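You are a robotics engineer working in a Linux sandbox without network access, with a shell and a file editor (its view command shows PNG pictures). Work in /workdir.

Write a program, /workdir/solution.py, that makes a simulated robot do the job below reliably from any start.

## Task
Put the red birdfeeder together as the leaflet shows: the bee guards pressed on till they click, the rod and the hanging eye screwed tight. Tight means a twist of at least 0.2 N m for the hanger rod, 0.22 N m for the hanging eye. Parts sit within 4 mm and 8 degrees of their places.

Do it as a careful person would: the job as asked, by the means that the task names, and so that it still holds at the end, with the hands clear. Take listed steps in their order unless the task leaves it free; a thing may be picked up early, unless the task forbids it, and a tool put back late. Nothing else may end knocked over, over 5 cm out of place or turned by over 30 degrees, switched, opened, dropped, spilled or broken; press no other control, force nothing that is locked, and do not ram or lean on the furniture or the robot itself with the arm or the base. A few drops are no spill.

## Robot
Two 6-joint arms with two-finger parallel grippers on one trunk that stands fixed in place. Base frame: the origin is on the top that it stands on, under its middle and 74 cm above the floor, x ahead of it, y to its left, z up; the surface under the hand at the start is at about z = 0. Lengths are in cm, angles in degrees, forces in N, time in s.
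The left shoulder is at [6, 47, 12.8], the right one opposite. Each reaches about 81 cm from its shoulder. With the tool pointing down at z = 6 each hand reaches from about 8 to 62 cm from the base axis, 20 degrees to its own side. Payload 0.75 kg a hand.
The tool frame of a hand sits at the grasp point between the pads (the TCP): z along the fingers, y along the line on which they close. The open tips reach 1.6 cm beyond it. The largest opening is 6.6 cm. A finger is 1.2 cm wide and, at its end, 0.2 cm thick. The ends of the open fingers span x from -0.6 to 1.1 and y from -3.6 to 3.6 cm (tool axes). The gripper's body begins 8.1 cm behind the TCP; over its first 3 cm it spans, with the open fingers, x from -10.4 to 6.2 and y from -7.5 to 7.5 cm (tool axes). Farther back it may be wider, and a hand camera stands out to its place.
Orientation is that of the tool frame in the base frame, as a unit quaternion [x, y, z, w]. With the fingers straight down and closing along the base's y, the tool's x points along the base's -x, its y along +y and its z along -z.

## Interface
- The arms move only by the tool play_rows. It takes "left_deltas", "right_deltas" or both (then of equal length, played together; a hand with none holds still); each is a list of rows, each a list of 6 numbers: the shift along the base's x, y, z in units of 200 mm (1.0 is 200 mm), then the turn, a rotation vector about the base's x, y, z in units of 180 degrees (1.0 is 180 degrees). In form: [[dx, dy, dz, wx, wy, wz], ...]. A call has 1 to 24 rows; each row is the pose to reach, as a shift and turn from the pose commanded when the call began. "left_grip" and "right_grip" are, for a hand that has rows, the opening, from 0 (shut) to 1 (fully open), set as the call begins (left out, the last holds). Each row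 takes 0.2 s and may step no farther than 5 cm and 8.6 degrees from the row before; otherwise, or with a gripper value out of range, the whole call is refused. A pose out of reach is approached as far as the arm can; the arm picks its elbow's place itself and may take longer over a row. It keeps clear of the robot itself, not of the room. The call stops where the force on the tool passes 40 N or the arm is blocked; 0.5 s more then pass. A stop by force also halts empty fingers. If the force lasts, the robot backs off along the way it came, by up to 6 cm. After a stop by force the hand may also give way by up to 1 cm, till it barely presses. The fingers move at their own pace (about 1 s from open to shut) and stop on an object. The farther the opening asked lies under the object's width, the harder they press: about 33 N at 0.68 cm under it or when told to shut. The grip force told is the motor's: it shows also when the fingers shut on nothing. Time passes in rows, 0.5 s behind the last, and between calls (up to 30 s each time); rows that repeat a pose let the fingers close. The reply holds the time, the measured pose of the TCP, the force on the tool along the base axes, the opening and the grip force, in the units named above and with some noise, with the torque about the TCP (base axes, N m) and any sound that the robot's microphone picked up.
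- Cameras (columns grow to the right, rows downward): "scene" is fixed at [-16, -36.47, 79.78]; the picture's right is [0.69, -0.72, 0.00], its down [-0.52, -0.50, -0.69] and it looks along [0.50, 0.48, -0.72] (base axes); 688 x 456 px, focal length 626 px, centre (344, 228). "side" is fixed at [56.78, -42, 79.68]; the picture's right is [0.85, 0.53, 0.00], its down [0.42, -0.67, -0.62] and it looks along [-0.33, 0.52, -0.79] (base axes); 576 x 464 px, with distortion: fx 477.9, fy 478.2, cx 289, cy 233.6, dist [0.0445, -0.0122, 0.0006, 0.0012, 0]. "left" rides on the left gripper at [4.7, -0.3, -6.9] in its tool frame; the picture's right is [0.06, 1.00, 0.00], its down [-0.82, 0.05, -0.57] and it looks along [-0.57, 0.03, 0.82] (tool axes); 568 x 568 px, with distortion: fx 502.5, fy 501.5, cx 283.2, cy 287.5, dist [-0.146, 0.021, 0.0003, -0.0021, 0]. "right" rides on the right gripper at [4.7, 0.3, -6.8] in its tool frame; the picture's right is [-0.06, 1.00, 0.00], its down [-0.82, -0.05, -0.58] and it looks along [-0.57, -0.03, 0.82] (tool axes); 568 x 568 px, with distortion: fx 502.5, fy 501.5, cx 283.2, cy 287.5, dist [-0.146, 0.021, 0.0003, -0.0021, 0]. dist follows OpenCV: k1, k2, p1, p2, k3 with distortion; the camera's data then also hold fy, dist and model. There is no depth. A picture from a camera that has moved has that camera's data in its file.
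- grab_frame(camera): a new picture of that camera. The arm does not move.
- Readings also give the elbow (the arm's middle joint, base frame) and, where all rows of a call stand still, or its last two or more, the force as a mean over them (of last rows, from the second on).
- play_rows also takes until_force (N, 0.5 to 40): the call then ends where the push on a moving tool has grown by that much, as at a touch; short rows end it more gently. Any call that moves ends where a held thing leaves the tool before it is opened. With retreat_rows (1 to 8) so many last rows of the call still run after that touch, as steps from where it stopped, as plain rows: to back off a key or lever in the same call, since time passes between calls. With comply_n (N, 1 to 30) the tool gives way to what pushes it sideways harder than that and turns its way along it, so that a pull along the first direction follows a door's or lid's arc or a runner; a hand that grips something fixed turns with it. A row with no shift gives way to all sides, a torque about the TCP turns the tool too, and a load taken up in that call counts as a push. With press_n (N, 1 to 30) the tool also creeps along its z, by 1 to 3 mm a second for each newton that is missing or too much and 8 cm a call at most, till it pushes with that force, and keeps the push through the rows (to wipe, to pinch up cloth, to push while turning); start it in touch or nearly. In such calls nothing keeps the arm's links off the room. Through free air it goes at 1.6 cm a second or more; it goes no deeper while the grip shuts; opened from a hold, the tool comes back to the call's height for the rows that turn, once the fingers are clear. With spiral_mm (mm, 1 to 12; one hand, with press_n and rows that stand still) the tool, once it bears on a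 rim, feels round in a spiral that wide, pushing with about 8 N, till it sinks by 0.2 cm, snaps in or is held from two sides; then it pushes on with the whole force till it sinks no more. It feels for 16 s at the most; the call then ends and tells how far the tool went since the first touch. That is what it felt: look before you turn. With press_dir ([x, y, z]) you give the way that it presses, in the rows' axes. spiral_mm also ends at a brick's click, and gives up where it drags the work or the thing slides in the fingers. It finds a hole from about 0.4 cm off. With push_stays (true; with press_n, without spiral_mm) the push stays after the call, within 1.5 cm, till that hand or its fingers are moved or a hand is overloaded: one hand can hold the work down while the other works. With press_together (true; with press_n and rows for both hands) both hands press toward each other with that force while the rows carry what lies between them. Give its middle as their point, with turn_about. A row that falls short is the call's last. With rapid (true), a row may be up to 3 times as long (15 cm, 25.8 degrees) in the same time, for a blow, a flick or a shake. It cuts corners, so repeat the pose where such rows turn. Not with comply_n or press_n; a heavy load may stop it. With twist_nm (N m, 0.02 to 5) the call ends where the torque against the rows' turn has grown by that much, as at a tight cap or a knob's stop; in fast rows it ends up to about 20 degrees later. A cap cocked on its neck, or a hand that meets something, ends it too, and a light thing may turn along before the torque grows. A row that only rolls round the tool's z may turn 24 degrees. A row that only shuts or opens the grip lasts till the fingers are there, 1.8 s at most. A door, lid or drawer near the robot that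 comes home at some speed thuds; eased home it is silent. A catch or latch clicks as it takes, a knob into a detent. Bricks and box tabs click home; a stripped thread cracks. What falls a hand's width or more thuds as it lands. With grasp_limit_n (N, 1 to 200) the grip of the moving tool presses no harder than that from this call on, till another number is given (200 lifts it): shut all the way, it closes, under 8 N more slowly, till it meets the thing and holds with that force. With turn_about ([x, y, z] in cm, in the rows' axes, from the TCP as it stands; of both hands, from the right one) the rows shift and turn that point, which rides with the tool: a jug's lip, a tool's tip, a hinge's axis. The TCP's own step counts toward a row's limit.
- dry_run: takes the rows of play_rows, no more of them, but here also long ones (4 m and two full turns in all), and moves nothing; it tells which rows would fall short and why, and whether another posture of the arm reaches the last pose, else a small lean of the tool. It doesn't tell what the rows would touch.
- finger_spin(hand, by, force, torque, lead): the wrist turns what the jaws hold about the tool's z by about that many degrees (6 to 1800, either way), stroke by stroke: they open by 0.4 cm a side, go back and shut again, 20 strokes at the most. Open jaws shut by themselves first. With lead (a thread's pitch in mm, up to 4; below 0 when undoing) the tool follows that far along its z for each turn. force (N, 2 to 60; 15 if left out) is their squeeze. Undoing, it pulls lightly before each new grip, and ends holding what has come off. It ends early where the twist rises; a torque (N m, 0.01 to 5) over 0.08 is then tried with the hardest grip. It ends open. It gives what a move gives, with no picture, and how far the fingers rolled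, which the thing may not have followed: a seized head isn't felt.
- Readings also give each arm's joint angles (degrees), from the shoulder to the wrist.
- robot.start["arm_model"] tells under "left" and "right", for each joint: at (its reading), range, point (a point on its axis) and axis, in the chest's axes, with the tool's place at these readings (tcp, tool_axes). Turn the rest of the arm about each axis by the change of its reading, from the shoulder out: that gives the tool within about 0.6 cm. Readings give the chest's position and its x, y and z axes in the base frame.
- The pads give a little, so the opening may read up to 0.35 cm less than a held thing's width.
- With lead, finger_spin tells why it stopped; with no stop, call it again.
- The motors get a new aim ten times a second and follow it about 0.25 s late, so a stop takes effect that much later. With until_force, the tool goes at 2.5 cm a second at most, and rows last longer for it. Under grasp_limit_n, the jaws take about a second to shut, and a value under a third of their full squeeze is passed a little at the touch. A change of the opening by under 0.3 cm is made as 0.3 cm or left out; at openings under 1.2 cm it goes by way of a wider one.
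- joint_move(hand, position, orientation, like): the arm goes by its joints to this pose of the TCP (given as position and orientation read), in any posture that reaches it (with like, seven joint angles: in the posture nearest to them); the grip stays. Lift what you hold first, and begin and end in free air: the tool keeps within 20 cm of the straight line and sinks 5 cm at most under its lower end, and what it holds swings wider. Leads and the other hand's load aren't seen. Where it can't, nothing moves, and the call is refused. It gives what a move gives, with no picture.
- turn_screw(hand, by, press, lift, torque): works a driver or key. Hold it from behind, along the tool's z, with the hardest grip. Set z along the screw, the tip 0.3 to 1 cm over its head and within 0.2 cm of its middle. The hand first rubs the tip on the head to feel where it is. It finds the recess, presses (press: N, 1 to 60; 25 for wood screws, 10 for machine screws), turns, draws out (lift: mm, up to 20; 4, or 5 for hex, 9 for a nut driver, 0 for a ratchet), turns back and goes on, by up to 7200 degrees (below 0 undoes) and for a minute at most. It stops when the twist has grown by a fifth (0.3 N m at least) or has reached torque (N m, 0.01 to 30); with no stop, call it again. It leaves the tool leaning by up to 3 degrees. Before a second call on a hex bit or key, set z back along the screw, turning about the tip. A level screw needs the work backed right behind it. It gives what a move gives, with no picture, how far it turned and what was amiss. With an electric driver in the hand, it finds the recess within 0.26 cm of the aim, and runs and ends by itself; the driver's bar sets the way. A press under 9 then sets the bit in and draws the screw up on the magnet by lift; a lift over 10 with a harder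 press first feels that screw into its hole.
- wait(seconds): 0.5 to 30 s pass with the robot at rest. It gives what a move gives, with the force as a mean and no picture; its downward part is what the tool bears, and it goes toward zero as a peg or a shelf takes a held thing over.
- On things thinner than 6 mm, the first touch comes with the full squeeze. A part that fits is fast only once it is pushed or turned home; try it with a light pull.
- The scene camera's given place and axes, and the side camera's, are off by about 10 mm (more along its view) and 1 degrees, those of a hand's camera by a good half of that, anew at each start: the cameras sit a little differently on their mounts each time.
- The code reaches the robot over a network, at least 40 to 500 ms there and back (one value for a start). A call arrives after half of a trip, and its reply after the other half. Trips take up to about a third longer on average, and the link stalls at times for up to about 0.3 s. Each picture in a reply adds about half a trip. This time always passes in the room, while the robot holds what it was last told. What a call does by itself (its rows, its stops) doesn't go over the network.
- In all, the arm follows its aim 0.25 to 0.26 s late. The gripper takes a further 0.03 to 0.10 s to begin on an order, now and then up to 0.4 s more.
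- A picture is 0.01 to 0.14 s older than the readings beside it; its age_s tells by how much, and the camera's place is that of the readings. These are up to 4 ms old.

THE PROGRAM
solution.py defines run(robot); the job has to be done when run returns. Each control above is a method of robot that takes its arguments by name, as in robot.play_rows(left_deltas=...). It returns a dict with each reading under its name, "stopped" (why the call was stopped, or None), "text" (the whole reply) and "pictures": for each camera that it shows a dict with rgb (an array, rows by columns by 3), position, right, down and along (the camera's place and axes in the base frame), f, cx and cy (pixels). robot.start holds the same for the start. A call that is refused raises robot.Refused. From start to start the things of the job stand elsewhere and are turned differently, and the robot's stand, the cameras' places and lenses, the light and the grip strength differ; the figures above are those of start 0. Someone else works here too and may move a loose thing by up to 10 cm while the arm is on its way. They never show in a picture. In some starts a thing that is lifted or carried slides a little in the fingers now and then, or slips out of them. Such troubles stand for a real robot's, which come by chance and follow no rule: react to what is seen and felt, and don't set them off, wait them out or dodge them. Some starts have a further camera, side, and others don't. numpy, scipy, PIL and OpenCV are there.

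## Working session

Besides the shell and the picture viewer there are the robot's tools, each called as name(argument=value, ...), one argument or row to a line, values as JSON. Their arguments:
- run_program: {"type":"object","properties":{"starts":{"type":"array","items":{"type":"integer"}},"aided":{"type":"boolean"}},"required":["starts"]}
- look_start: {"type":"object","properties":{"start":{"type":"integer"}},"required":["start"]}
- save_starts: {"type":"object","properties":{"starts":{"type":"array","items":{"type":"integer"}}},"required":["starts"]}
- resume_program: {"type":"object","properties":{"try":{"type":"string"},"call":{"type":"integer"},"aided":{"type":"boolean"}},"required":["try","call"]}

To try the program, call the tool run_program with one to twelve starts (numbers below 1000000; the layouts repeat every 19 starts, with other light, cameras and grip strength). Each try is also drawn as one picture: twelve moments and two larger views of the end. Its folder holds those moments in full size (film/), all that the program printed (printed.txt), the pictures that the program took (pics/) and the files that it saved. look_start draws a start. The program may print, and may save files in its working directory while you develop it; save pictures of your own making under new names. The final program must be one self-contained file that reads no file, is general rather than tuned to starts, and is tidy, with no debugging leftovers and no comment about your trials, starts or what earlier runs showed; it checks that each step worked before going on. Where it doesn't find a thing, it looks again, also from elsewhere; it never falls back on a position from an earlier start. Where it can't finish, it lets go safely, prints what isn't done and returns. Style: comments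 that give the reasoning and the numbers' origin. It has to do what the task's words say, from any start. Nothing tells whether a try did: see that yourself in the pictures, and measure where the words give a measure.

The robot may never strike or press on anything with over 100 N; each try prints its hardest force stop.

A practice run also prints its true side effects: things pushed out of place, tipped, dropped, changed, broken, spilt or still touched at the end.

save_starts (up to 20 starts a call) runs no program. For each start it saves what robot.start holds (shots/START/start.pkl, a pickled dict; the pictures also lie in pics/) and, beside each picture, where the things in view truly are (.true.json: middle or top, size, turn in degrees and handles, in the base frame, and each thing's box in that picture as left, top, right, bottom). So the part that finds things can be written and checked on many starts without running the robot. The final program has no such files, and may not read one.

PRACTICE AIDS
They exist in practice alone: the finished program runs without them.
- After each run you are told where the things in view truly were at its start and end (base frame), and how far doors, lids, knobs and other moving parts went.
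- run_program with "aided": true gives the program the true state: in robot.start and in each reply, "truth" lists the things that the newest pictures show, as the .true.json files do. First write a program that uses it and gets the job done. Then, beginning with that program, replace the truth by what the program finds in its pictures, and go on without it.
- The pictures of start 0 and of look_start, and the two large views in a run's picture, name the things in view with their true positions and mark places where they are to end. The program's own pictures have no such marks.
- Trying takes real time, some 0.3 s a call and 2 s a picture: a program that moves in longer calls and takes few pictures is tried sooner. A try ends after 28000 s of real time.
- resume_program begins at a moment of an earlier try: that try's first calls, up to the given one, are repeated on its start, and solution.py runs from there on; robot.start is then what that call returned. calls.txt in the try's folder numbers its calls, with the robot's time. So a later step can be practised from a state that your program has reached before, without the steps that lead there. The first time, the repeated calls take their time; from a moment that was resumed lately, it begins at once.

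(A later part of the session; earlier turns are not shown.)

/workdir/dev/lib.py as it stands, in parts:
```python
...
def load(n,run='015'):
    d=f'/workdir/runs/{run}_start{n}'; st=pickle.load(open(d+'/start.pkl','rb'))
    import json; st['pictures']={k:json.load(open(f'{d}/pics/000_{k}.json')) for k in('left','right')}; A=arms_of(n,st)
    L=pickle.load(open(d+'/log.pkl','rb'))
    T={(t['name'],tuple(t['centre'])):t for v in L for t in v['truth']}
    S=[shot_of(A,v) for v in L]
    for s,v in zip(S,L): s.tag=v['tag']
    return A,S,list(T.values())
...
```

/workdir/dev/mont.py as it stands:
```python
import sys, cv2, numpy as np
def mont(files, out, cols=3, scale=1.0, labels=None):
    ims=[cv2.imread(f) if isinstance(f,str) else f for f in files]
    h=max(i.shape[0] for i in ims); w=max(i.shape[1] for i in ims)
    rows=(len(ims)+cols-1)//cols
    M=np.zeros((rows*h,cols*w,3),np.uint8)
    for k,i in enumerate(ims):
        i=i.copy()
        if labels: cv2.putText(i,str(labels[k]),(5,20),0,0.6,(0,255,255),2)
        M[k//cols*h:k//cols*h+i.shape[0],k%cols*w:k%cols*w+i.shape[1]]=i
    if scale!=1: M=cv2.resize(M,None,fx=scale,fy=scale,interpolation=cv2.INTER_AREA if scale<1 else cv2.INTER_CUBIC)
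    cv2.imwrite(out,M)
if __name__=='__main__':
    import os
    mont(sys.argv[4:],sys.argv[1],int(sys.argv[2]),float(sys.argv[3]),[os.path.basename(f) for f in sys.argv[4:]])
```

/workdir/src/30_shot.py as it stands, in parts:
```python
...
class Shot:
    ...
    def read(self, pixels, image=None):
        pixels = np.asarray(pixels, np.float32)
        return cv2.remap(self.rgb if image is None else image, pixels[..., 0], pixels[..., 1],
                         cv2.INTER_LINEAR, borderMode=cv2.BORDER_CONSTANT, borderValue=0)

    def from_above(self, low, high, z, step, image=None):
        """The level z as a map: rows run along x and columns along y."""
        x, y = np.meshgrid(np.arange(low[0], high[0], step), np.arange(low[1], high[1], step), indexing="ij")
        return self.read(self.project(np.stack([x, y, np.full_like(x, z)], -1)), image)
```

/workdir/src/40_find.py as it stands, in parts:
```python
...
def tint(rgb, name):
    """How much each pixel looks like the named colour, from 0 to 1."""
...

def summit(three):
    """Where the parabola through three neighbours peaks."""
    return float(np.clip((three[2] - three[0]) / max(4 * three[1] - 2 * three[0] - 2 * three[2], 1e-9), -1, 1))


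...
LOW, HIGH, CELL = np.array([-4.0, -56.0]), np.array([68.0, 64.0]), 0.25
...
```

```bash
cd /workdir && cat src/50_calibrate.py dev/lib.py dev/lay.py dev/t10.py dev/exp_common.py
```

```text
# ------------------------------------------------------------ self-calibration

# The inner corners of the open fingertips on the camera's side, in the tool frame.
CORNERS = np.array([[0.82, -3.33, 1.6], [0.82, 3.33, 1.6]])


def fingertips(shots):
    """Lines of sight to the two corners. The fingers are what stays dark in the pictures of a hand."""
    light = np.sort([shot.rgb.mean(-1) for shot in shots], 0)[-2]
    dark = cv2.resize(light, None, fx=3, fy=3, interpolation=cv2.INTER_LINEAR) < 0.7
    labels = cv2.connectedComponents(dark.astype(np.uint8))[1]
    corners = []
    for inward, edge in ((1, labels[:, 15]), (-1, labels[:, -15])):
        rows, columns = np.nonzero(labels == np.bincount(edge[edge > 0], minlength=1).argmax())
        best = (inward * columns - rows).argmax()
        corners.append((np.array([columns[best], rows[best]]) - 1) / 3)
    return shots[0].rays(corners)


def settle(misfit, x, rounds=3):
    """Least squares for unknowns of size about 1, in which pairs that fit badly lose their weight."""
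    for _ in range(rounds):
        r = misfit(x).ravel()
        J = np.array([(misfit(x + 1e-3 * e).ravel() - r) / 1e-3 for e in np.eye(len(x))]).T
        step = np.zeros(len(x))
        for _ in range(10):
            weight = np.repeat(1 / (1 + ((r + J @ step).reshape(-1, 2) ** 2).sum(1) / 4), 2)
            step = -np.linalg.solve(J.T * weight @ J + np.eye(len(x)), J.T * weight @ r + x)
        x = x + step
    return x


def calibrate(arms, shots, gates):
    """Find the errors of both arms under which all pictures agree.

    A part's height is known, so each sighting gives a place. Sightings of one kind that lie
    within a gate of each other are taken for the same part, and the gate narrows step by step.
    The fingertips tie each camera to its tool. Gives, for each arm, how many of its sightings
    are borne out by another picture.
    """
    kinds = [DISH, COVER, FLOWER, GUARD, MOAT]
    levels = np.array([kind.hole[1] if kind.hole else kind.mark[3] for kind in kinds])
    found = [(i, k, *((part.place + levels[k] * UP - shot.c) @ shot.R))
             for i, shot in enumerate(shots) for k, kind in enumerate(kinds) for part in kind.find(shot)]
    if not found:
        return np.zeros(len(arms), int)
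    found = np.array(found)
    picture, kind, sight = found[:, 0].astype(int), found[:, 1].astype(int), found[:, 2:]
    owner = np.array([arms.index(shot.arm) for shot in shots])
    tips = [fingertips([shot for shot in shots if shot.arm is arm]) for arm in arms]
    # A pixel covers more of the table the farther off it is; the dish's thin ring is the least sure.
    doubt = (sight[:, 2] / 30) ** 1.5 * np.where(kind == 0, 2.5, 1)

    def places(x):
        errors = x.reshape(len(arms), -1) * LIKELY
        c, R = map(np.array, zip(*[shot.posed(errors[a]) for shot, a in zip(shots, owner)]))
        way = np.einsum("nij,nj->ni", R[picture], sight)
        return (c[picture] + way * ((levels[kind] - c[picture, 2]) / way[:, 2])[:, None])[:, :2]

    def gaps(x):
        at = places(x)
        same = (kind[:, None] == kind) & (picture[:, None] != picture)
        return np.where(same, np.linalg.norm(at[:, None] - at, axis=2), np.inf)

    def misfit(x):
        at = places(x)
        misses = [(at[a] - at[b]) / np.hypot(doubt[a], doubt[b])[:, None] / (gate / 7)]
        for arm, seen, errors in zip(arms, tips, x.reshape(len(arms), -1) * LIKELY):
            corners = ((CORNERS - arm.camera[0]) @ arm.camera[1] - errors[11:14]) @ turn(errors[14:])
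            misses.append((corners / corners[:, 2:] - seen)[:, :2] * 10 / (gate / 10))
        return np.concatenate(misses)

    x = np.concatenate([arm.errors / LIKELY for arm in arms])
    for gate in gates:
        a, b = np.nonzero(np.triu(gaps(x) < gate))
        x = settle(misfit, x, 2)
    for arm, errors in zip(arms, x.reshape(len(arms), -1) * LIKELY):
        arm.errors = errors
    for shot in shots:
        shot.place()
    return np.bincount(owner[picture[gaps(x).min(1) < 0.15]], minlength=len(arms))
import glob,pickle,sys,os,types
sys.path.insert(0,'/workdir/dev')
from mont import mont
exec(compile(''.join(open(f).read() for f in sorted(glob.glob('/workdir/src/*.py'))),'SRC','exec'))
np.set_printoptions(precision=2,suppress=True,linewidth=200)
CAL={}
def arms_of(n,start=None):
    rb=types.SimpleNamespace(start=start or pickle.load(open(f'/workdir/shots/{n%19}/start.pkl','rb')))
    A={s:Arm(rb,s) for s in('left','right')}
    for s in A:
        if (n,s) in CAL: A[s].errors=np.array(CAL[n,s])
    return A
def shot_of(A,v):
    a=A[v['side']]
    if 'read' in v: a.take(v['read'])
    else:
        a.q=v['q']; a.width=v['width']
        if 'rp' in v: a.read_p,a.read_R=v['rp']
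        else: a.read_p,a.read_R=a.chain(a.q)[:2]
    return Shot(a,v['pic'])
def bgr(im): return np.clip(im*150,0,255).astype(np.uint8)[...,::-1].copy()
def side_view(S,c,w,z0,z1,k=60):
    d=unit(at_height(np.array(c)-S.c,0)); e=np.cross(d,UP)
    z,u=np.meshgrid(np.arange(z1,z0,-1/k),np.arange(-w,w,1/k),indexing='ij')
    im=bgr(S.read(S.project(at_height(c,0)+u[...,None]*e+z[...,None]*UP)))
    for zz in np.arange(np.ceil(z0),z1,0.5):
        y=int((z1-zz)*k); cv2.line(im,(0,y),(im.shape[1] if zz%1==0 else 20,y),(255,255,0),1)
        if zz%1==0: cv2.putText(im,'%g'%zz,(0,y-2),0,0.5,(255,0,0),1)
    for uu in np.arange(-int(w),w,1): x=int((uu+w)*k); cv2.line(im,(x,0),(x,im.shape[0]),(255,255,0),1)
    return im
def top_view(S,c,w,z,k=60):
    im=bgr(S.from_above(np.array(c[:2])-w,np.array(c[:2])+w,z,1/k))
    for uu in np.arange(-int(w),w,1):
        x=int((uu+w)*k); cv2.line(im,(x,0),(x,im.shape[0]),(255,255,0),1); cv2.line(im,(0,x),(im.shape[0],x),(255,255,0),1)
    return im
def load(n,run='015'):
    d=f'/workdir/runs/{run}_start{n}'; st=pickle.load(open(d+'/start.pkl','rb'))
    import json; st['pictures']={k:json.load(open(f'{d}/pics/000_{k}.json')) for k in('left','right')}; A=arms_of(n,st)
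    L=pickle.load(open(d+'/log.pkl','rb'))
    T={(t['name'],tuple(t['centre'])):t for v in L for t in v['truth']}
    S=[shot_of(A,v) for v in L]
    for s,v in zip(S,L): s.tag=v['tag']
    return A,S,list(T.values())
NAME={'dish':'nectar dish','cover':'feeder cover','flower':'feeder flower','guard':'bee guard','rod':'hanger rod','moat':'ant moat','eye':'hanging eye'}
if os.path.exists('/workdir/dev/cals.pkl'): CAL.update(pickle.load(open('/workdir/dev/cals.pkl','rb')))
from lib import *
import json
def layout(n):
    T={}
    for f in glob.glob(f'/workdir/shots/{n%19}/pics/*.true.json'):
        J=json.load(open(f)); J=J if isinstance(J,list) else J.get('things',J)
        for t in J: T[t['name'],tuple(t['centre'])]=t
    for f in glob.glob(f'/workdir/runs/015_start*/log.pkl'):
        if int(f.split('start')[1].split('/')[0])%19==n%19 and os.path.exists(f[:-7]+'truth.pkl'): T.update(pickle.load(open(f[:-7]+'truth.pkl','rb')))
    return list(T.values())
if __name__=='__main__':
    for f in glob.glob('/workdir/runs/015_start*/log.pkl'):
        pickle.dump({(t['name'],tuple(t['centre'])):t for v in pickle.load(open(f,'rb')) for t in v['truth']},open(f[:-7]+'truth.pkl','wb'))
    import collections
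    print({t['name']:t['size'] for n in range(19) for t in layout(n)})
    ims=[]
    col={'nectar dish':(0,0,255),'feeder cover':(0,0,160),'feeder flower':(255,255,255),'bee guard':(0,255,255),'hanger rod':(0,140,255),'ant moat':(0,200,0),'hanging eye':(0,0,0)}
    for n in range(19):
        k=3.2; im=np.full((int(80*k),int(130*k),3),150,np.uint8); P=lambda c:(int((65-c[1])*k),int((75-c[0])*k))
        for s in(47,-47): cv2.circle(im,P((6,s)),int(56*k),(200,100,0),1); cv2.circle(im,P((6,s)),int(64*k),(200,170,120),1)
        cv2.circle(im,P((0,0)),int(4.5*k),(60,60,60),-1)
        for t in layout(n): cv2.circle(im,P(t['centre']),int(max(t['size'][:2])/2*k),col.get(t['name'],(255,0,255)),-1 if t['name'] in col else 1)
        cv2.rectangle(im,(0,0),im.shape[1::-1],(0,0,0),2); ims.append(im)
    mont(ims,'out/a.png',4,1,list(range(19)))
from lib import *
import time
t0=time.time(); F=[]
for n in range(19,31):
    A,S,T=load(n); out=[]
    t=[t for t in T if t['name']=='hanging eye'][0]
    for i,s in enumerate(S):
        for K in (LYING_EYE,EYE):
            DBG.clear()
            for p in K.find(s):
                st=K.outline(s,p.place,0.2,p.yaw)[1]
                if apart(p.place,t['centre'])<3.5: out.append('%s%.1f/%.0f/%.2f'%(K.name[0],apart(p.place,t['centre']),wrap(p.yaw-t['yaw']+90),st))
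                else: F.append((bgr(s.from_above(p.place[:2]-4,p.place[:2]+4,1.2,0.067))[:119,:119],K.name[0]+' %.2f'%st))
    print(n,*out)
print(time.time()-t0,len(F),A['left'].links,A['left'].clockwise,A['right'].clockwise,A['left'].limits,A['right'].limits)
F=F[::max(1,len(F)//48+1)]
mont([f[0] for f in F],'out/a.png',12,1,[f[1] for f in F])
import pickle, time
LOG=[]; _f=open('log.txt','w')
np.set_printoptions(precision=2,suppress=True,linewidth=200)
def say(*a): print(*a,file=_f,flush=True)
def snap(arm,tag='',cam=None):
    o=arm.robot.grab_frame(camera=cam or arm.side)
    LOG.append(dict(tag=tag,side=arm.side,pic=o['pictures'][cam or arm.side],q=arm.q.copy(),rp=(arm.read_p,arm.read_R),pose=arm.pose(),width=arm.width,truth=o.get('truth')))
    pickle.dump(LOG,open('log.pkl','wb'))
    return o
_play=Arm.play
def extra(o): return [l for l in o['text'].split('\n') if not l.startswith(('left_','right_','chest','clock','left joints','right joints'))]
def play(self,rows,opening=None,**k):
    o=_play(self,rows,opening,**k); p,R=self.pose()
    say('   %6.1f'%o['clock'],self.side[0],len(rows),p,'tilt',R[:2,2]*57.3,'yaw %.0f'%bearing(-R[:,0]),'F',self.force,'Tz %.2f'%self.torque[2],'w',self.width,k or '',*[e[:150] for e in extra(o)])
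    return o
Arm.play=play
def tr(o,name,near=None):
    L=[t for t in o['truth'] if t['name']==name]
    if near is not None: L.sort(key=lambda t:apart(t['centre'],near))
    t=L[0]; say('TRUTH',name,t['centre'],'yaw',t['yaw'],'tilt',t['tilt'],t['foot_top_z']); return t
def setup(robot):
    L=Arm(robot,'left'); R=Arm(robot,'right')
    L.offsets=np.array([-0.41,0.12,0.11,0.62,-0.14,1.74]); R.offsets=np.array([-0.82,-0.27,0.18,2.68,-0.26,-4.4])
    return L,R
def pick(A,c,z,yaw,w,hover=9):
    Q=tool_axes(yaw)
    A.move(at_height(c,hover),Q,opening=w); A.move(at_height(c,z+1),Q); A.aim(at_height(c,0),within=0.08); A.move(at_height(c,z)); 
    A.grip(0); p,R=A.pose(); say('held off',(at_height(c,0)-p)@R)
    A.move(at_height(c,hover),Q)
    return (at_height(c,0)-p)@R
```

```bash
cd /workdir && cat dev/e6.py dev/e7.py dev/e8.py dev/e9.py dev/t11.py dev/look1.py dev/mont.py; cat /tmp/bash_jobs.1000/b2faa6070a81/stdout | tail -20; ls runs
```

```text
def both(o):
    a=tr(o,'hanger rod'); b=tr(o,'nectar dish'); say('REL',wrap(a['yaw']-b['yaw'])); return np.array(b['centre'])
def run(robot):
    L,R=setup(robot)
    o=L.grip(3.0); D=both(o)
    L.command=L.q+[0,-1,-0.5,0,0,0]; L.command[5]=-170; L.reckon()
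    L.spin(165)
    for cyc in range(7):
        top=at_height(D,13.6-0.09*cyc); Q=tool_axes(bearing(-L.pose()[1][:,0]))
        L.move(top+[0,0,0.5],Q); L.sink(L.pose()[0][2]-top[2]); L.aim(at_height(D,L.pose()[0][2]),within=0.1,tries=2)
        o=L.grip(0); both(o)
        L.push([0,0,-7])
        o=L.spin(-165,twist_nm=0.12); D=both(o); say('J6',L.q[5],L.torque)
        if o['stopped']: break
        L.push([0,0,0],rows=1)
        L.grip(3.0); L.spin(165)
    snap(L)
def both(o,name='hanger rod',ref='nectar dish'):
    try:
        a=tr(o,name); b=tr(o,ref); say('REL',wrap(a['yaw']-b['yaw'])); return np.array(b['centre'])
    except IndexError: say('unseen'); return None
def seat(L,D,z):
    top=at_height(D,z); Q=tool_axes(bearing(-L.pose()[1][:,0]))
    L.move(top+[0,0,0.8],Q); L.sink(L.pose()[0][2]-top[2]); L.aim(at_height(D,L.pose()[0][2]),within=0.1,tries=2)
    return L.grip(0)
def take(A,c,z,Q,w,hover=8):
    A.move(at_height(c,hover),Q,opening=w); A.move(at_height(c,z+0.8),Q); A.aim(at_height(c,z),within=0.08,tries=2); A.sink(A.pose()[0][2]-z)
    A.grip(0); p,R=A.pose(); say('held off',(at_height(c,0)-p)@R); 
    return p,R
def run(robot):
    L,R=setup(robot)
    L.command=L.q+[0,-1,-0.5,0,0,0]; L.reckon()
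    o=L.grip(3.0); D=both(o)
    o=seat(L,D,13.3); both(o)
    o=L.bear([0,0,-22]); both(o)
    for k in range(5):
        o=L.spin(L.command[5]-10,step=3,twist_nm=0.3); both(o); say('J6',L.q[5],L.command[5],L.torque)
        o=L.play([L.command]*3); say(L.torque)
        if abs(L.torque[2])>0.33: break
    L.push([0,0,0],rows=1); o=L.grip(4.0); D=both(o)
    L.move(L.pose()[0]+[0,0,7]); L.reckon()
    # moat
    M=np.array([51.4,45.4,0]); Q=tool_axes(0)
    L.move(at_height(M,20),Q); p,Rr=take(L,M,3.0,Q,6.6); foot=(M-p)@Rr
    L.move(at_height(M,10),Q); snap(L,'moat held'); L.move(at_height(M,21),Q); Q=tool_axes(-50); L.move(at_height(D,21.5),Q); L.move(at_height(D,20.7),Q); L.sink(0.5)
    L.aim(at_height(D,16.5),foot); o=snap(L,'moat over'); tr(o,'ant moat'); both(o)
    o=L.sink(1.6,until_force=6); tr(o,'ant moat'); snap(L,'moat in')
    o=L.move(at_height(L.pose()[0],16),Q,step=0.5,until_force=6); tr(o,'ant moat'); both(o)
    o=L.grip(6.6); tr(o,'ant moat'); L.move(at_height(D,21)); L.reckon(); o=snap(L,'moat on'); D=both(o)
    # eye
    e=tr(o,'hanging eye'); a=heading(e['yaw']-90); ring=np.array(e['centre'])+0.85*a
    Q=tool_axes(bearing(a),-32); g=ring-0.9*Q[:,2]
    L.move(at_height([38,12],21),tool_axes(bearing(a))); L.move(at_height(g,10),Q); snap(L,'eye above')
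    p,Rr=take(L,g,g[2],Q,5.5,6); foot=(ring-3.45*a-p)@Rr; snap(L,'eye held')
    o=L.move(at_height(g,10),Q); tr(o,'hanging eye')
    S=np.array([44,40,0]); L.move([46,15,12],Q); L.move([46,36,12],tool_axes(-10)); Q=tool_axes(-10,53)
    o=L.move(S+[0,0,3]-Q@foot,Q); tr(o,'hanging eye'); snap(L,'eye up')
    o=L.move(S+[0,0,-0.3]-Q@foot,Q,step=0.5,until_force=5); tr(o,'hanging eye')
    o=L.grip(5.5); tr(o,'hanging eye'); L.move(L.pose()[0]-3*Q[:,2]+[0,0,2]); L.move(S+[0,0,10],tool_axes(-10)); L.reckon(); o=snap(L,'eye stands'); e=tr(o,'hanging eye')
    S=at_height(e['centre'],0); Q=tool_axes(80)
    p,Rr=take(L,S,2.1,Q,5,9); foot=(S-p)@Rr; o=snap(L,'eye gripped'); tr(o,'hanging eye')
    L.move(at_height(S,10),Q); snap(L,'eye lifted'); L.move(at_height(S,21),Q); Q=tool_axes(115); L.move(at_height(D,20.6),Q); L.move(at_height(D,19.8),Q); L.sink(0.5)
    L.aim(at_height(D,16.5),foot); o=snap(L,'eye over'); both(o,'hanging eye','hanger rod')
    o=L.sink(2,until_force=6); both(o,'hanging eye','hanger rod'); snap(L,'eye in')
    z=L.pose()[0][2]
    for cyc in range(2):
        L.bear([0,0,-10])
        o=L.spin(-170,twist_nm=0.12); D=both(o,'hanging eye','hanger rod'); both(o); say('J6',L.q[5],L.torque)
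        if o['stopped']: break
        z=L.pose()[0][2]
        L.push([0,0,0],rows=1)
        L.grip(4.6); L.spin(170); snap(L,'regrip'); seat(L,D,z)
def both(o,name='hanger rod',ref='nectar dish'):
    L=[t for t in o['truth'] if t['name']==name]; M=[t for t in o['truth'] if t['name']==ref]
    if L and M: say('          ->',L[0]['yaw'],L[0]['foot_top_z'],M[0]['yaw'],M[0]['centre'],M[0]['tilt'],'REL',wrap(L[0]['yaw']-M[0]['yaw']),'ff',o['left_finger_force']); return np.array(M[0]['centre'])
def run(robot):
    L,R=setup(robot)
    L.command=L.q+[0,-1,-0.5,0,0,0]; L.reckon()
    o=L.grip(4.0); D=both(o); Q=tool_axes(115)
    L.move(at_height(D,10),Q); L.aim(at_height(D,L.pose()[0][2]),within=0.1,tries=2); snap(L,'10')
    o=L.move(at_height(D,7.7),Q,step=0.4,until_force=6); both(o); snap(L,'low')
    L.move(at_height(D,9.6),Q); L.move(at_height(D,8.9),Q); L.aim(at_height(D,L.pose()[0][2]),within=0.1,tries=2)
    o=L.grip(0); both(o); snap(L,'grip')
    for f in (6,11,16,22):
        o=L.bear([0,0,-f]); both(o)
        for k in range(3):
            o=L.spin(L.command[5]-15,step=3,twist_nm=0.45); both(o)
    L.push([0,0,0],rows=1); o=L.grip(4.0); D=both(o); snap(L,'end')
VIEWS=[(5,30,25,0,-10),(22,21,24,70,-10),(40,45,20,100,0),(35,35,24,0,-14),(62,46,20,-70,0),(64,50,19,-160,-18),(57,34,25,0,-15),(78,31,22,0,-5)]
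def view(A,b,r,z,roll,lean):
    s=-np.sign(A.shoulder[1])
    A.move(at_height(A.shoulder+r*heading(s*b),z),tool_axes(s*(b+roll),lean),opening=6.6)
def run(robot):
    L=Arm(robot,'left'); R=Arm(robot,'right')
    pickle.dump({k:v for k,v in robot.start.items() if k!='pictures'},open('start.pkl','wb'))
    for A in (L,R):
        A.reckon(); view(A,*VIEWS[0])
    for A in (L,R):
        snap(A,'s')
        for v in VIEWS[1:]:
            view(A,*v); snap(A,'s')
        seen={}
        for v in LOG:
            for t in v['truth']: seen[t['name'],tuple(t['centre'])]=t
        n=set()
        for (name,c),t in seen.items():
            if name in n or name not in('nectar dish','feeder cover','feeder flower','bee guard','ant moat','hanging eye','hanger rod') or not 22<apart(c,A.shoulder)<52 or c[0]>50 or apart(c,[0,0])<20: continue
            n.add(name); b=bearing(np.array(c)-A.shoulder)+(len(n)%3-1)*60
            A.move(at_height(c,19),tool_axes(b))
            near=[1 for (m,d) in seen if m=='hanger rod' and apart(c,d)<14]
            z=max(t['foot_top_z'][1]+(7 if name!='hanger rod' else 3),13.5 if near else 0)
            A.move(at_height(c,z)); snap(A,name); A.move(at_height(c,19))
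        view(A,*VIEWS[0])
from lib import *
TT=[];FF=[]
for n in range(19,31):
    A,S,T=load(n)
    t=[t for t in T if t['name']=='hanging eye'][0]; o=[]
    for shot in S:
        colour, inner, outer, z = LYING_EYE.mark
        m = int((outer + 0.7) / CELL)
        far = np.hypot(*np.mgrid[-m:m + 1, -m:m + 1]) * CELL
        mark = (far >= inner) & (far <= outer)
        around = ~mark & (far >= inner - 0.7) & (far <= outer + 0.7)
        votes = cv2.filter2D(shot.from_above(LOW, HIGH, z, CELL, shot.tint(colour)), -1, mark / mark.sum() - around / around.sum())
        for pk in np.argwhere((votes > 0.15) & (votes >= cv2.dilate(votes, np.ones((2 * m + 1,) * 2)))):
            g=LOW+pk*CELL
            if apart(g,shot.c)<1.43*shot.c[2]: (o if apart(g,t['centre'])<2.5 else FF).append(votes[tuple(pk)])
    print(n,np.array(o))
print(np.histogram(FF,np.arange(.15,.8,.05))[0])
from lib import *
L=pickle.load(open(sys.argv[1]+'/log.pkl','rb'))
if len(sys.argv)>3: L=[L[int(i)] for i in sys.argv[3:]]
mont([v['pic']['rgb'][...,::-1].copy() for v in L],'out/a.png',4,float(sys.argv[2]),[v['tag'] for v in L])
import sys, cv2, numpy as np
def mont(files, out, cols=3, scale=1.0, labels=None):
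    ims=[cv2.imread(f) if isinstance(f,str) else f for f in files]
    h=max(i.shape[0] for i in ims); w=max(i.shape[1] for i in ims)
    rows=(len(ims)+cols-1)//cols
    M=np.zeros((rows*h,cols*w,3),np.uint8)
    for k,i in enumerate(ims):
        i=i.copy()
        if labels: cv2.putText(i,str(labels[k]),(5,20),0,0.6,(0,255,255),2)
        M[k//cols*h:k//cols*h+i.shape[0],k%cols*w:k%cols*w+i.shape[1]]=i
    if scale!=1: M=cv2.resize(M,None,fx=scale,fy=scale,interpolation=cv2.INTER_AREA if scale<1 else cv2.INTER_CUBIC)
    cv2.imwrite(out,M)
if __name__=='__main__':
    import os
    mont(sys.argv[4:],sys.argv[1],int(sys.argv[2]),float(sys.argv[3]),[os.path.basename(f) for f in sys.argv[4:]])
002_start1
003_start0
004_start0
005_start0
005_start4
005_start7
006_start0
007_start0
008_start0
009_start0
010_start0
011_start0
012_start0
013_start0
014_start0
015_start19
015_start20
015_start21
015_start22
015_start23
015_start24
015_start25
015_start26
015_start27
015_start28
015_start29
015_start30
```

```bash
cd /workdir/dev && OMP_NUM_THREADS=1 timeout 200 python lay.py
```

```text
{'nectar dish': [20.0, 20.0, 6.8], 'feeder cover': [14.9, 14.9, 2.9], 'feeder flower': [3.5, 3.3, 1.3], 'ant moat': [5.0, 5.0, 2.6], 'bee guard': [1.5, 1.5, 1.7], 'hanger rod': [2.7, 2.6, 11.0], 'hanging eye': [3.6, 2.5, 5.2], 'foam sieve': [5.9, 5.9, 2.7], 'juicer base': [28.0, 15.5, 15.1], 'red round cover': [4.3, 4.3, 3.8], 'birdfeeder leaflet': [42.0, 19.3, 26.5], 'juice beaker': [5.8, 5.8, 7.0], 'juicing bowl': [16.9, 12.3, 6.2], 'blue square cover': [4.0, 4.0, 3.8], 'purple arched cover': [4.0, 4.4, 3.8], 'green oval cover': [5.5, 3.9, 3.8]}
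```

View /workdir/dev/out/a.png

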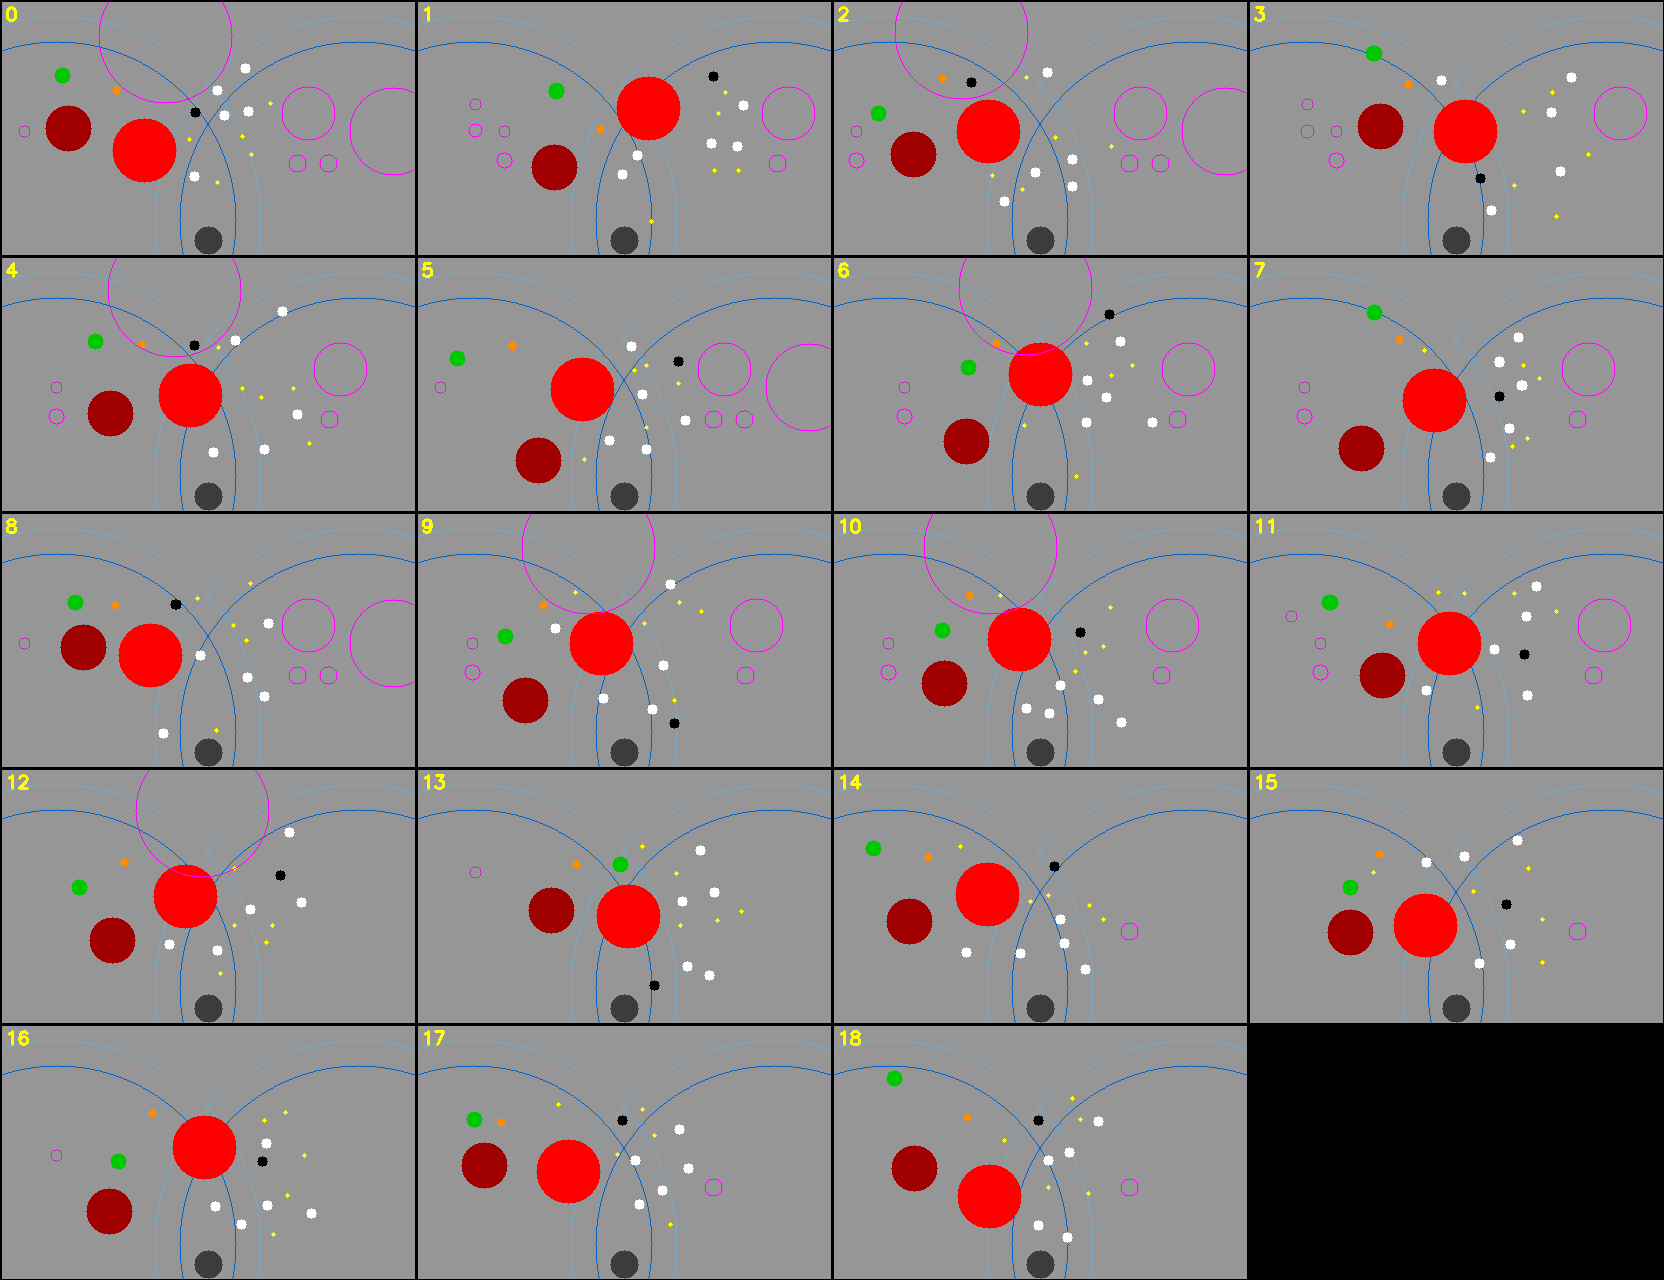

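View /workdir/start0/pics/000_scene.png

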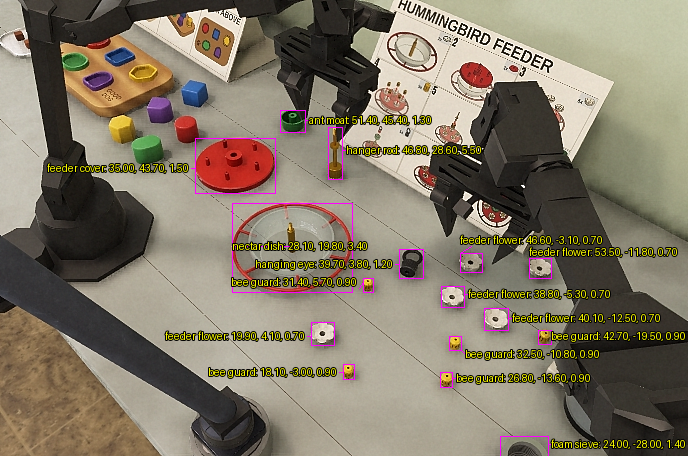

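```bash
cd /workdir && python - <<'E'
s=open('src/40_find.py').read()
s=s.replace('''def summit(three):''','''def islands(image):
    """An image without the patches that run out of it, as the black fingers and arms do."""
    labels = cv2.connectedComponents((image > 0.5).astype(np.uint8))[1]
    edge = np.r_[labels[0], labels[-1], labels[:, 0], labels[:, -1]]
    return image * ~np.isin(labels, np.r_[0, edge])


def summit(three):''')
s=s.replace('''        votes = cv2.filter2D(shot.from_above(LOW, HIGH, z, CELL, shot.tint(colour)), -1,
                             mark / mark.sum() - around / around.sum())
        peaks = np.argwhere((votes > 0.15) &''','''        image, least = (islands(shot.tint(colour)), 0.25) if colour == "black" else (shot.tint(colour), 0.15)
        votes = cv2.filter2D(shot.from_above(LOW, HIGH, z, CELL, image), -1, mark / mark.sum() - around / around.sum())
        peaks = np.argwhere((votes > least) &''')
open('src/40_find.py','w').write(s)
E
cd dev && OMP_NUM_THREADS=1 timeout 550 python t10.py
```

```text
19 l0.2/-2/0.55 e1.4/81/0.31 l0.2/-2/0.49 e1.2/-10/0.40 l0.2/-2/0.37 l0.2/-2/0.54 l0.2/1/0.57 e1.4/125/0.39
20 l0.2/1/0.42
21 l0.6/-1/0.42 l0.6/-1/0.46 l0.6/-1/0.42 e1.7/-61/0.32
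22 l0.4/-1/0.66 l0.3/2/0.49 l0.3/-1/0.60 l0.4/-1/0.60 e2.3/-155/0.32 l0.4/2/0.56 e2.4/-74/0.39 l0.4/2/0.56 e1.5/-101/0.33
23 l0.6/0/0.49 l0.5/0/0.45 l0.5/0/0.46 e1.6/-174/0.34 l0.5/0/0.54
24 l0.5/0/0.50 e1.9/93/0.32 l0.5/0/0.45 e1.7/106/0.37 l0.5/0/0.61 e1.7/129/0.45
25 l0.5/0/0.53
26 l0.2/0/0.62 e2.0/56/0.36 l0.2/2/0.58 e2.8/69/0.30 l0.2/0/0.64 l0.2/2/0.55 l0.2/-1/0.49 e1.7/-164/0.31 e0.8/-175/0.30 l0.2/0/0.39 l0.2/0/0.38 e1.3/162/0.32 l0.2/2/0.44 e1.3/179/0.34 l0.2/-1/0.46 e1.3/-151/0.38
27 l0.3/0/0.38 l0.2/0/0.50 l0.2/0/0.55 l0.3/0/0.50
28 l0.1/1/0.57 l0.1/1/0.50 e1.1/-103/0.32 e2.0/-19/0.36
29 l0.2/1/0.55 e2.0/1/0.37 l0.3/1/0.54 l0.2/-2/0.56 e1.8/38/0.36 l0.2/1/0.51 e1.7/38/0.32 l0.2/-2/0.57 e0.2/42/0.32 e1.7/-22/0.34 l0.2/1/0.64 e1.5/-82/0.37
30 l0.3/-1/0.49 e0.9/86/0.35 l0.3/-1/0.51
97.98515009880066 41 [30.59 30.   19.98] -1.0 1.0 [[-175.  175.]
 [-104.   70.]
 [   2.  178.]
 [-175.  175.]
 [-105.  126.]
 [-175.  175.]] [[-175.  175.]
 [-104.   70.]
 [   2.  178.]
 [-175.  175.]
 [-105.  126.]
 [-175.  175.]]
```

View /workdir/dev/out/a.png

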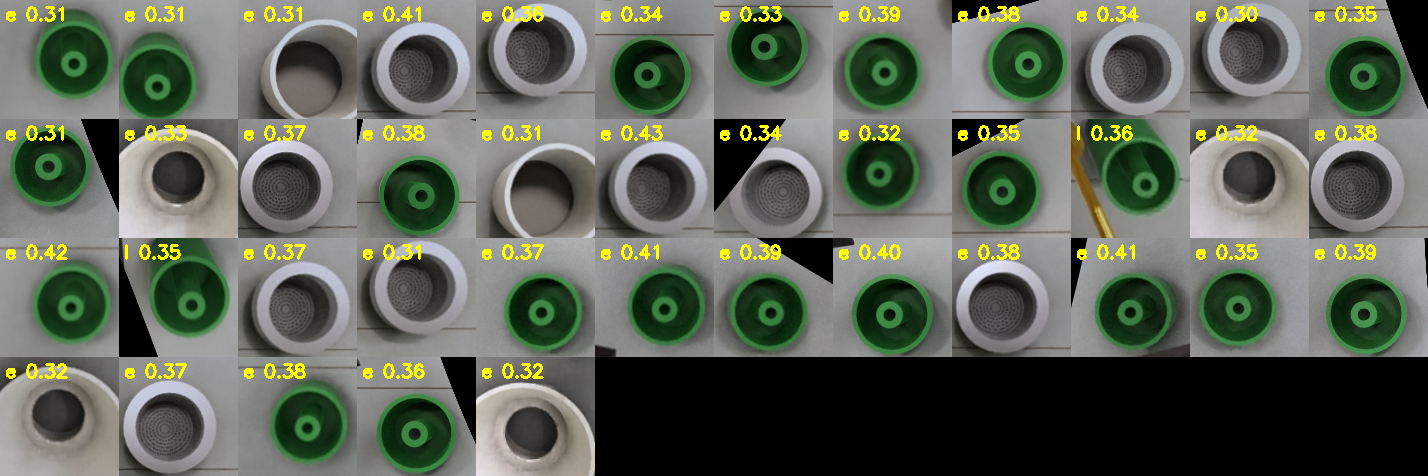

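```bash
cd /workdir && ls runs/015_start19 runs/015_start19/pics | head -30; head -20 runs/015_start19/calls.txt | cut -c1-200; grep -h -i "snap" runs/008_start0/*.txt | head -5 | cut -c1-250; du -sh runs; df -h /workdir | tail -1
cd dev && cat > t12.py <<'E'
from lib import *
import collections, json
for n in range(19,31):
    T=pickle.load(open(f'/workdir/runs/015_start{n}/truth.pkl','rb'))
    c=collections.Counter(k[0] for k in T)
    print(n,{k:v for k,v in c.items() if v not in(1,5)},[(t['centre'],t['yaw']) for t in T.values() if t['name']=='birdfeeder leaflet'])
for n in range(19):
    for f in glob.glob(f'/workdir/shots/{n}/pics/*scene.true.json'):
        J=json.load(open(f)); J=J if isinstance(J,list) else J.get('things',J)
        print(n,[(t['centre'],t['yaw'],t['size']) for t in J if 'leaflet' in t['name']],end=' ')
E
OMP_NUM_THREADS=1 python t12.py
```

```text
runs/015_start19:
calls.txt
film
film.png
log.pkl
log.txt
pics
printed.txt
solution.py
start.pkl
truth.pkl

runs/015_start19/pics:
000_left.json
000_left.png
000_right.json
000_right.png
000_scene.json
000_scene.png
000_side.json
000_side.png
006_left.json
006_left.png
008_left.json
008_left.png
011_left.json
011_left.png
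013_left.json
013_left.png
016_left.json
1 0.8 s joint_move
2 3.1 s play_rows
3 3.9 s joint_move
4 6.2 s play_rows
5 6.3 s grab_frame
6 9.3 s play_rows
7 9.4 s grab_frame
8 11.5 s play_rows
9 11.6 s grab_frame
10 15.3 s play_rows
11 15.4 s grab_frame
12 17.5 s play_rows
13 17.6 s grab_frame
14 20.7 s play_rows
15 20.8 s grab_frame
16 25.7 s play_rows
17 25.8 s grab_frame
18 27.3 s play_rows
19 27.4 s grab_frame
20 28.9 s play_rows
     85.9 l 8 [26.04 14.    7.15] tilt [ 0.65 -3.16] yaw -111 F [-5.2  3.4 26.6] Tz -0.02 w 1.35 {'press_n': 28}  heard: snap
809M	runs
/dev/vda        252G  2.3G   79G   3% /
19 {} [([63.7, 13.4, 13.3], -88.0)]
20 {} []
21 {} [([64.7, 24.5, 13.3], -89.0)]
22 {} []
23 {} [([64.2, 10.6, 13.3], -88.0)]
24 {} []
25 {} []
26 {} []
27 {} []
28 {} [([63.8, 11.1, 13.3], -91.0)]
29 {} [([63.9, 15.6, 13.3], -93.0)]
30 {} []
0 [] 1 [] 2 [([64.7, 24.5, 13.3], -89.0, [42.0, 19.3, 26.5])] 3 [] 4 [] 5 [] 6 [([64.8, 4.5, 13.3], -86.0, [42.0, 19.3, 26.5])] 7 [] 8 [] 9 [] 10 [] 11 [] 12 [([61.6, 1.6, 13.3], -91.0, [42.0, 19.3, 26.5])] 13 [] 14 [] 15 [] 16 [] 17 [] 18 [] 
```

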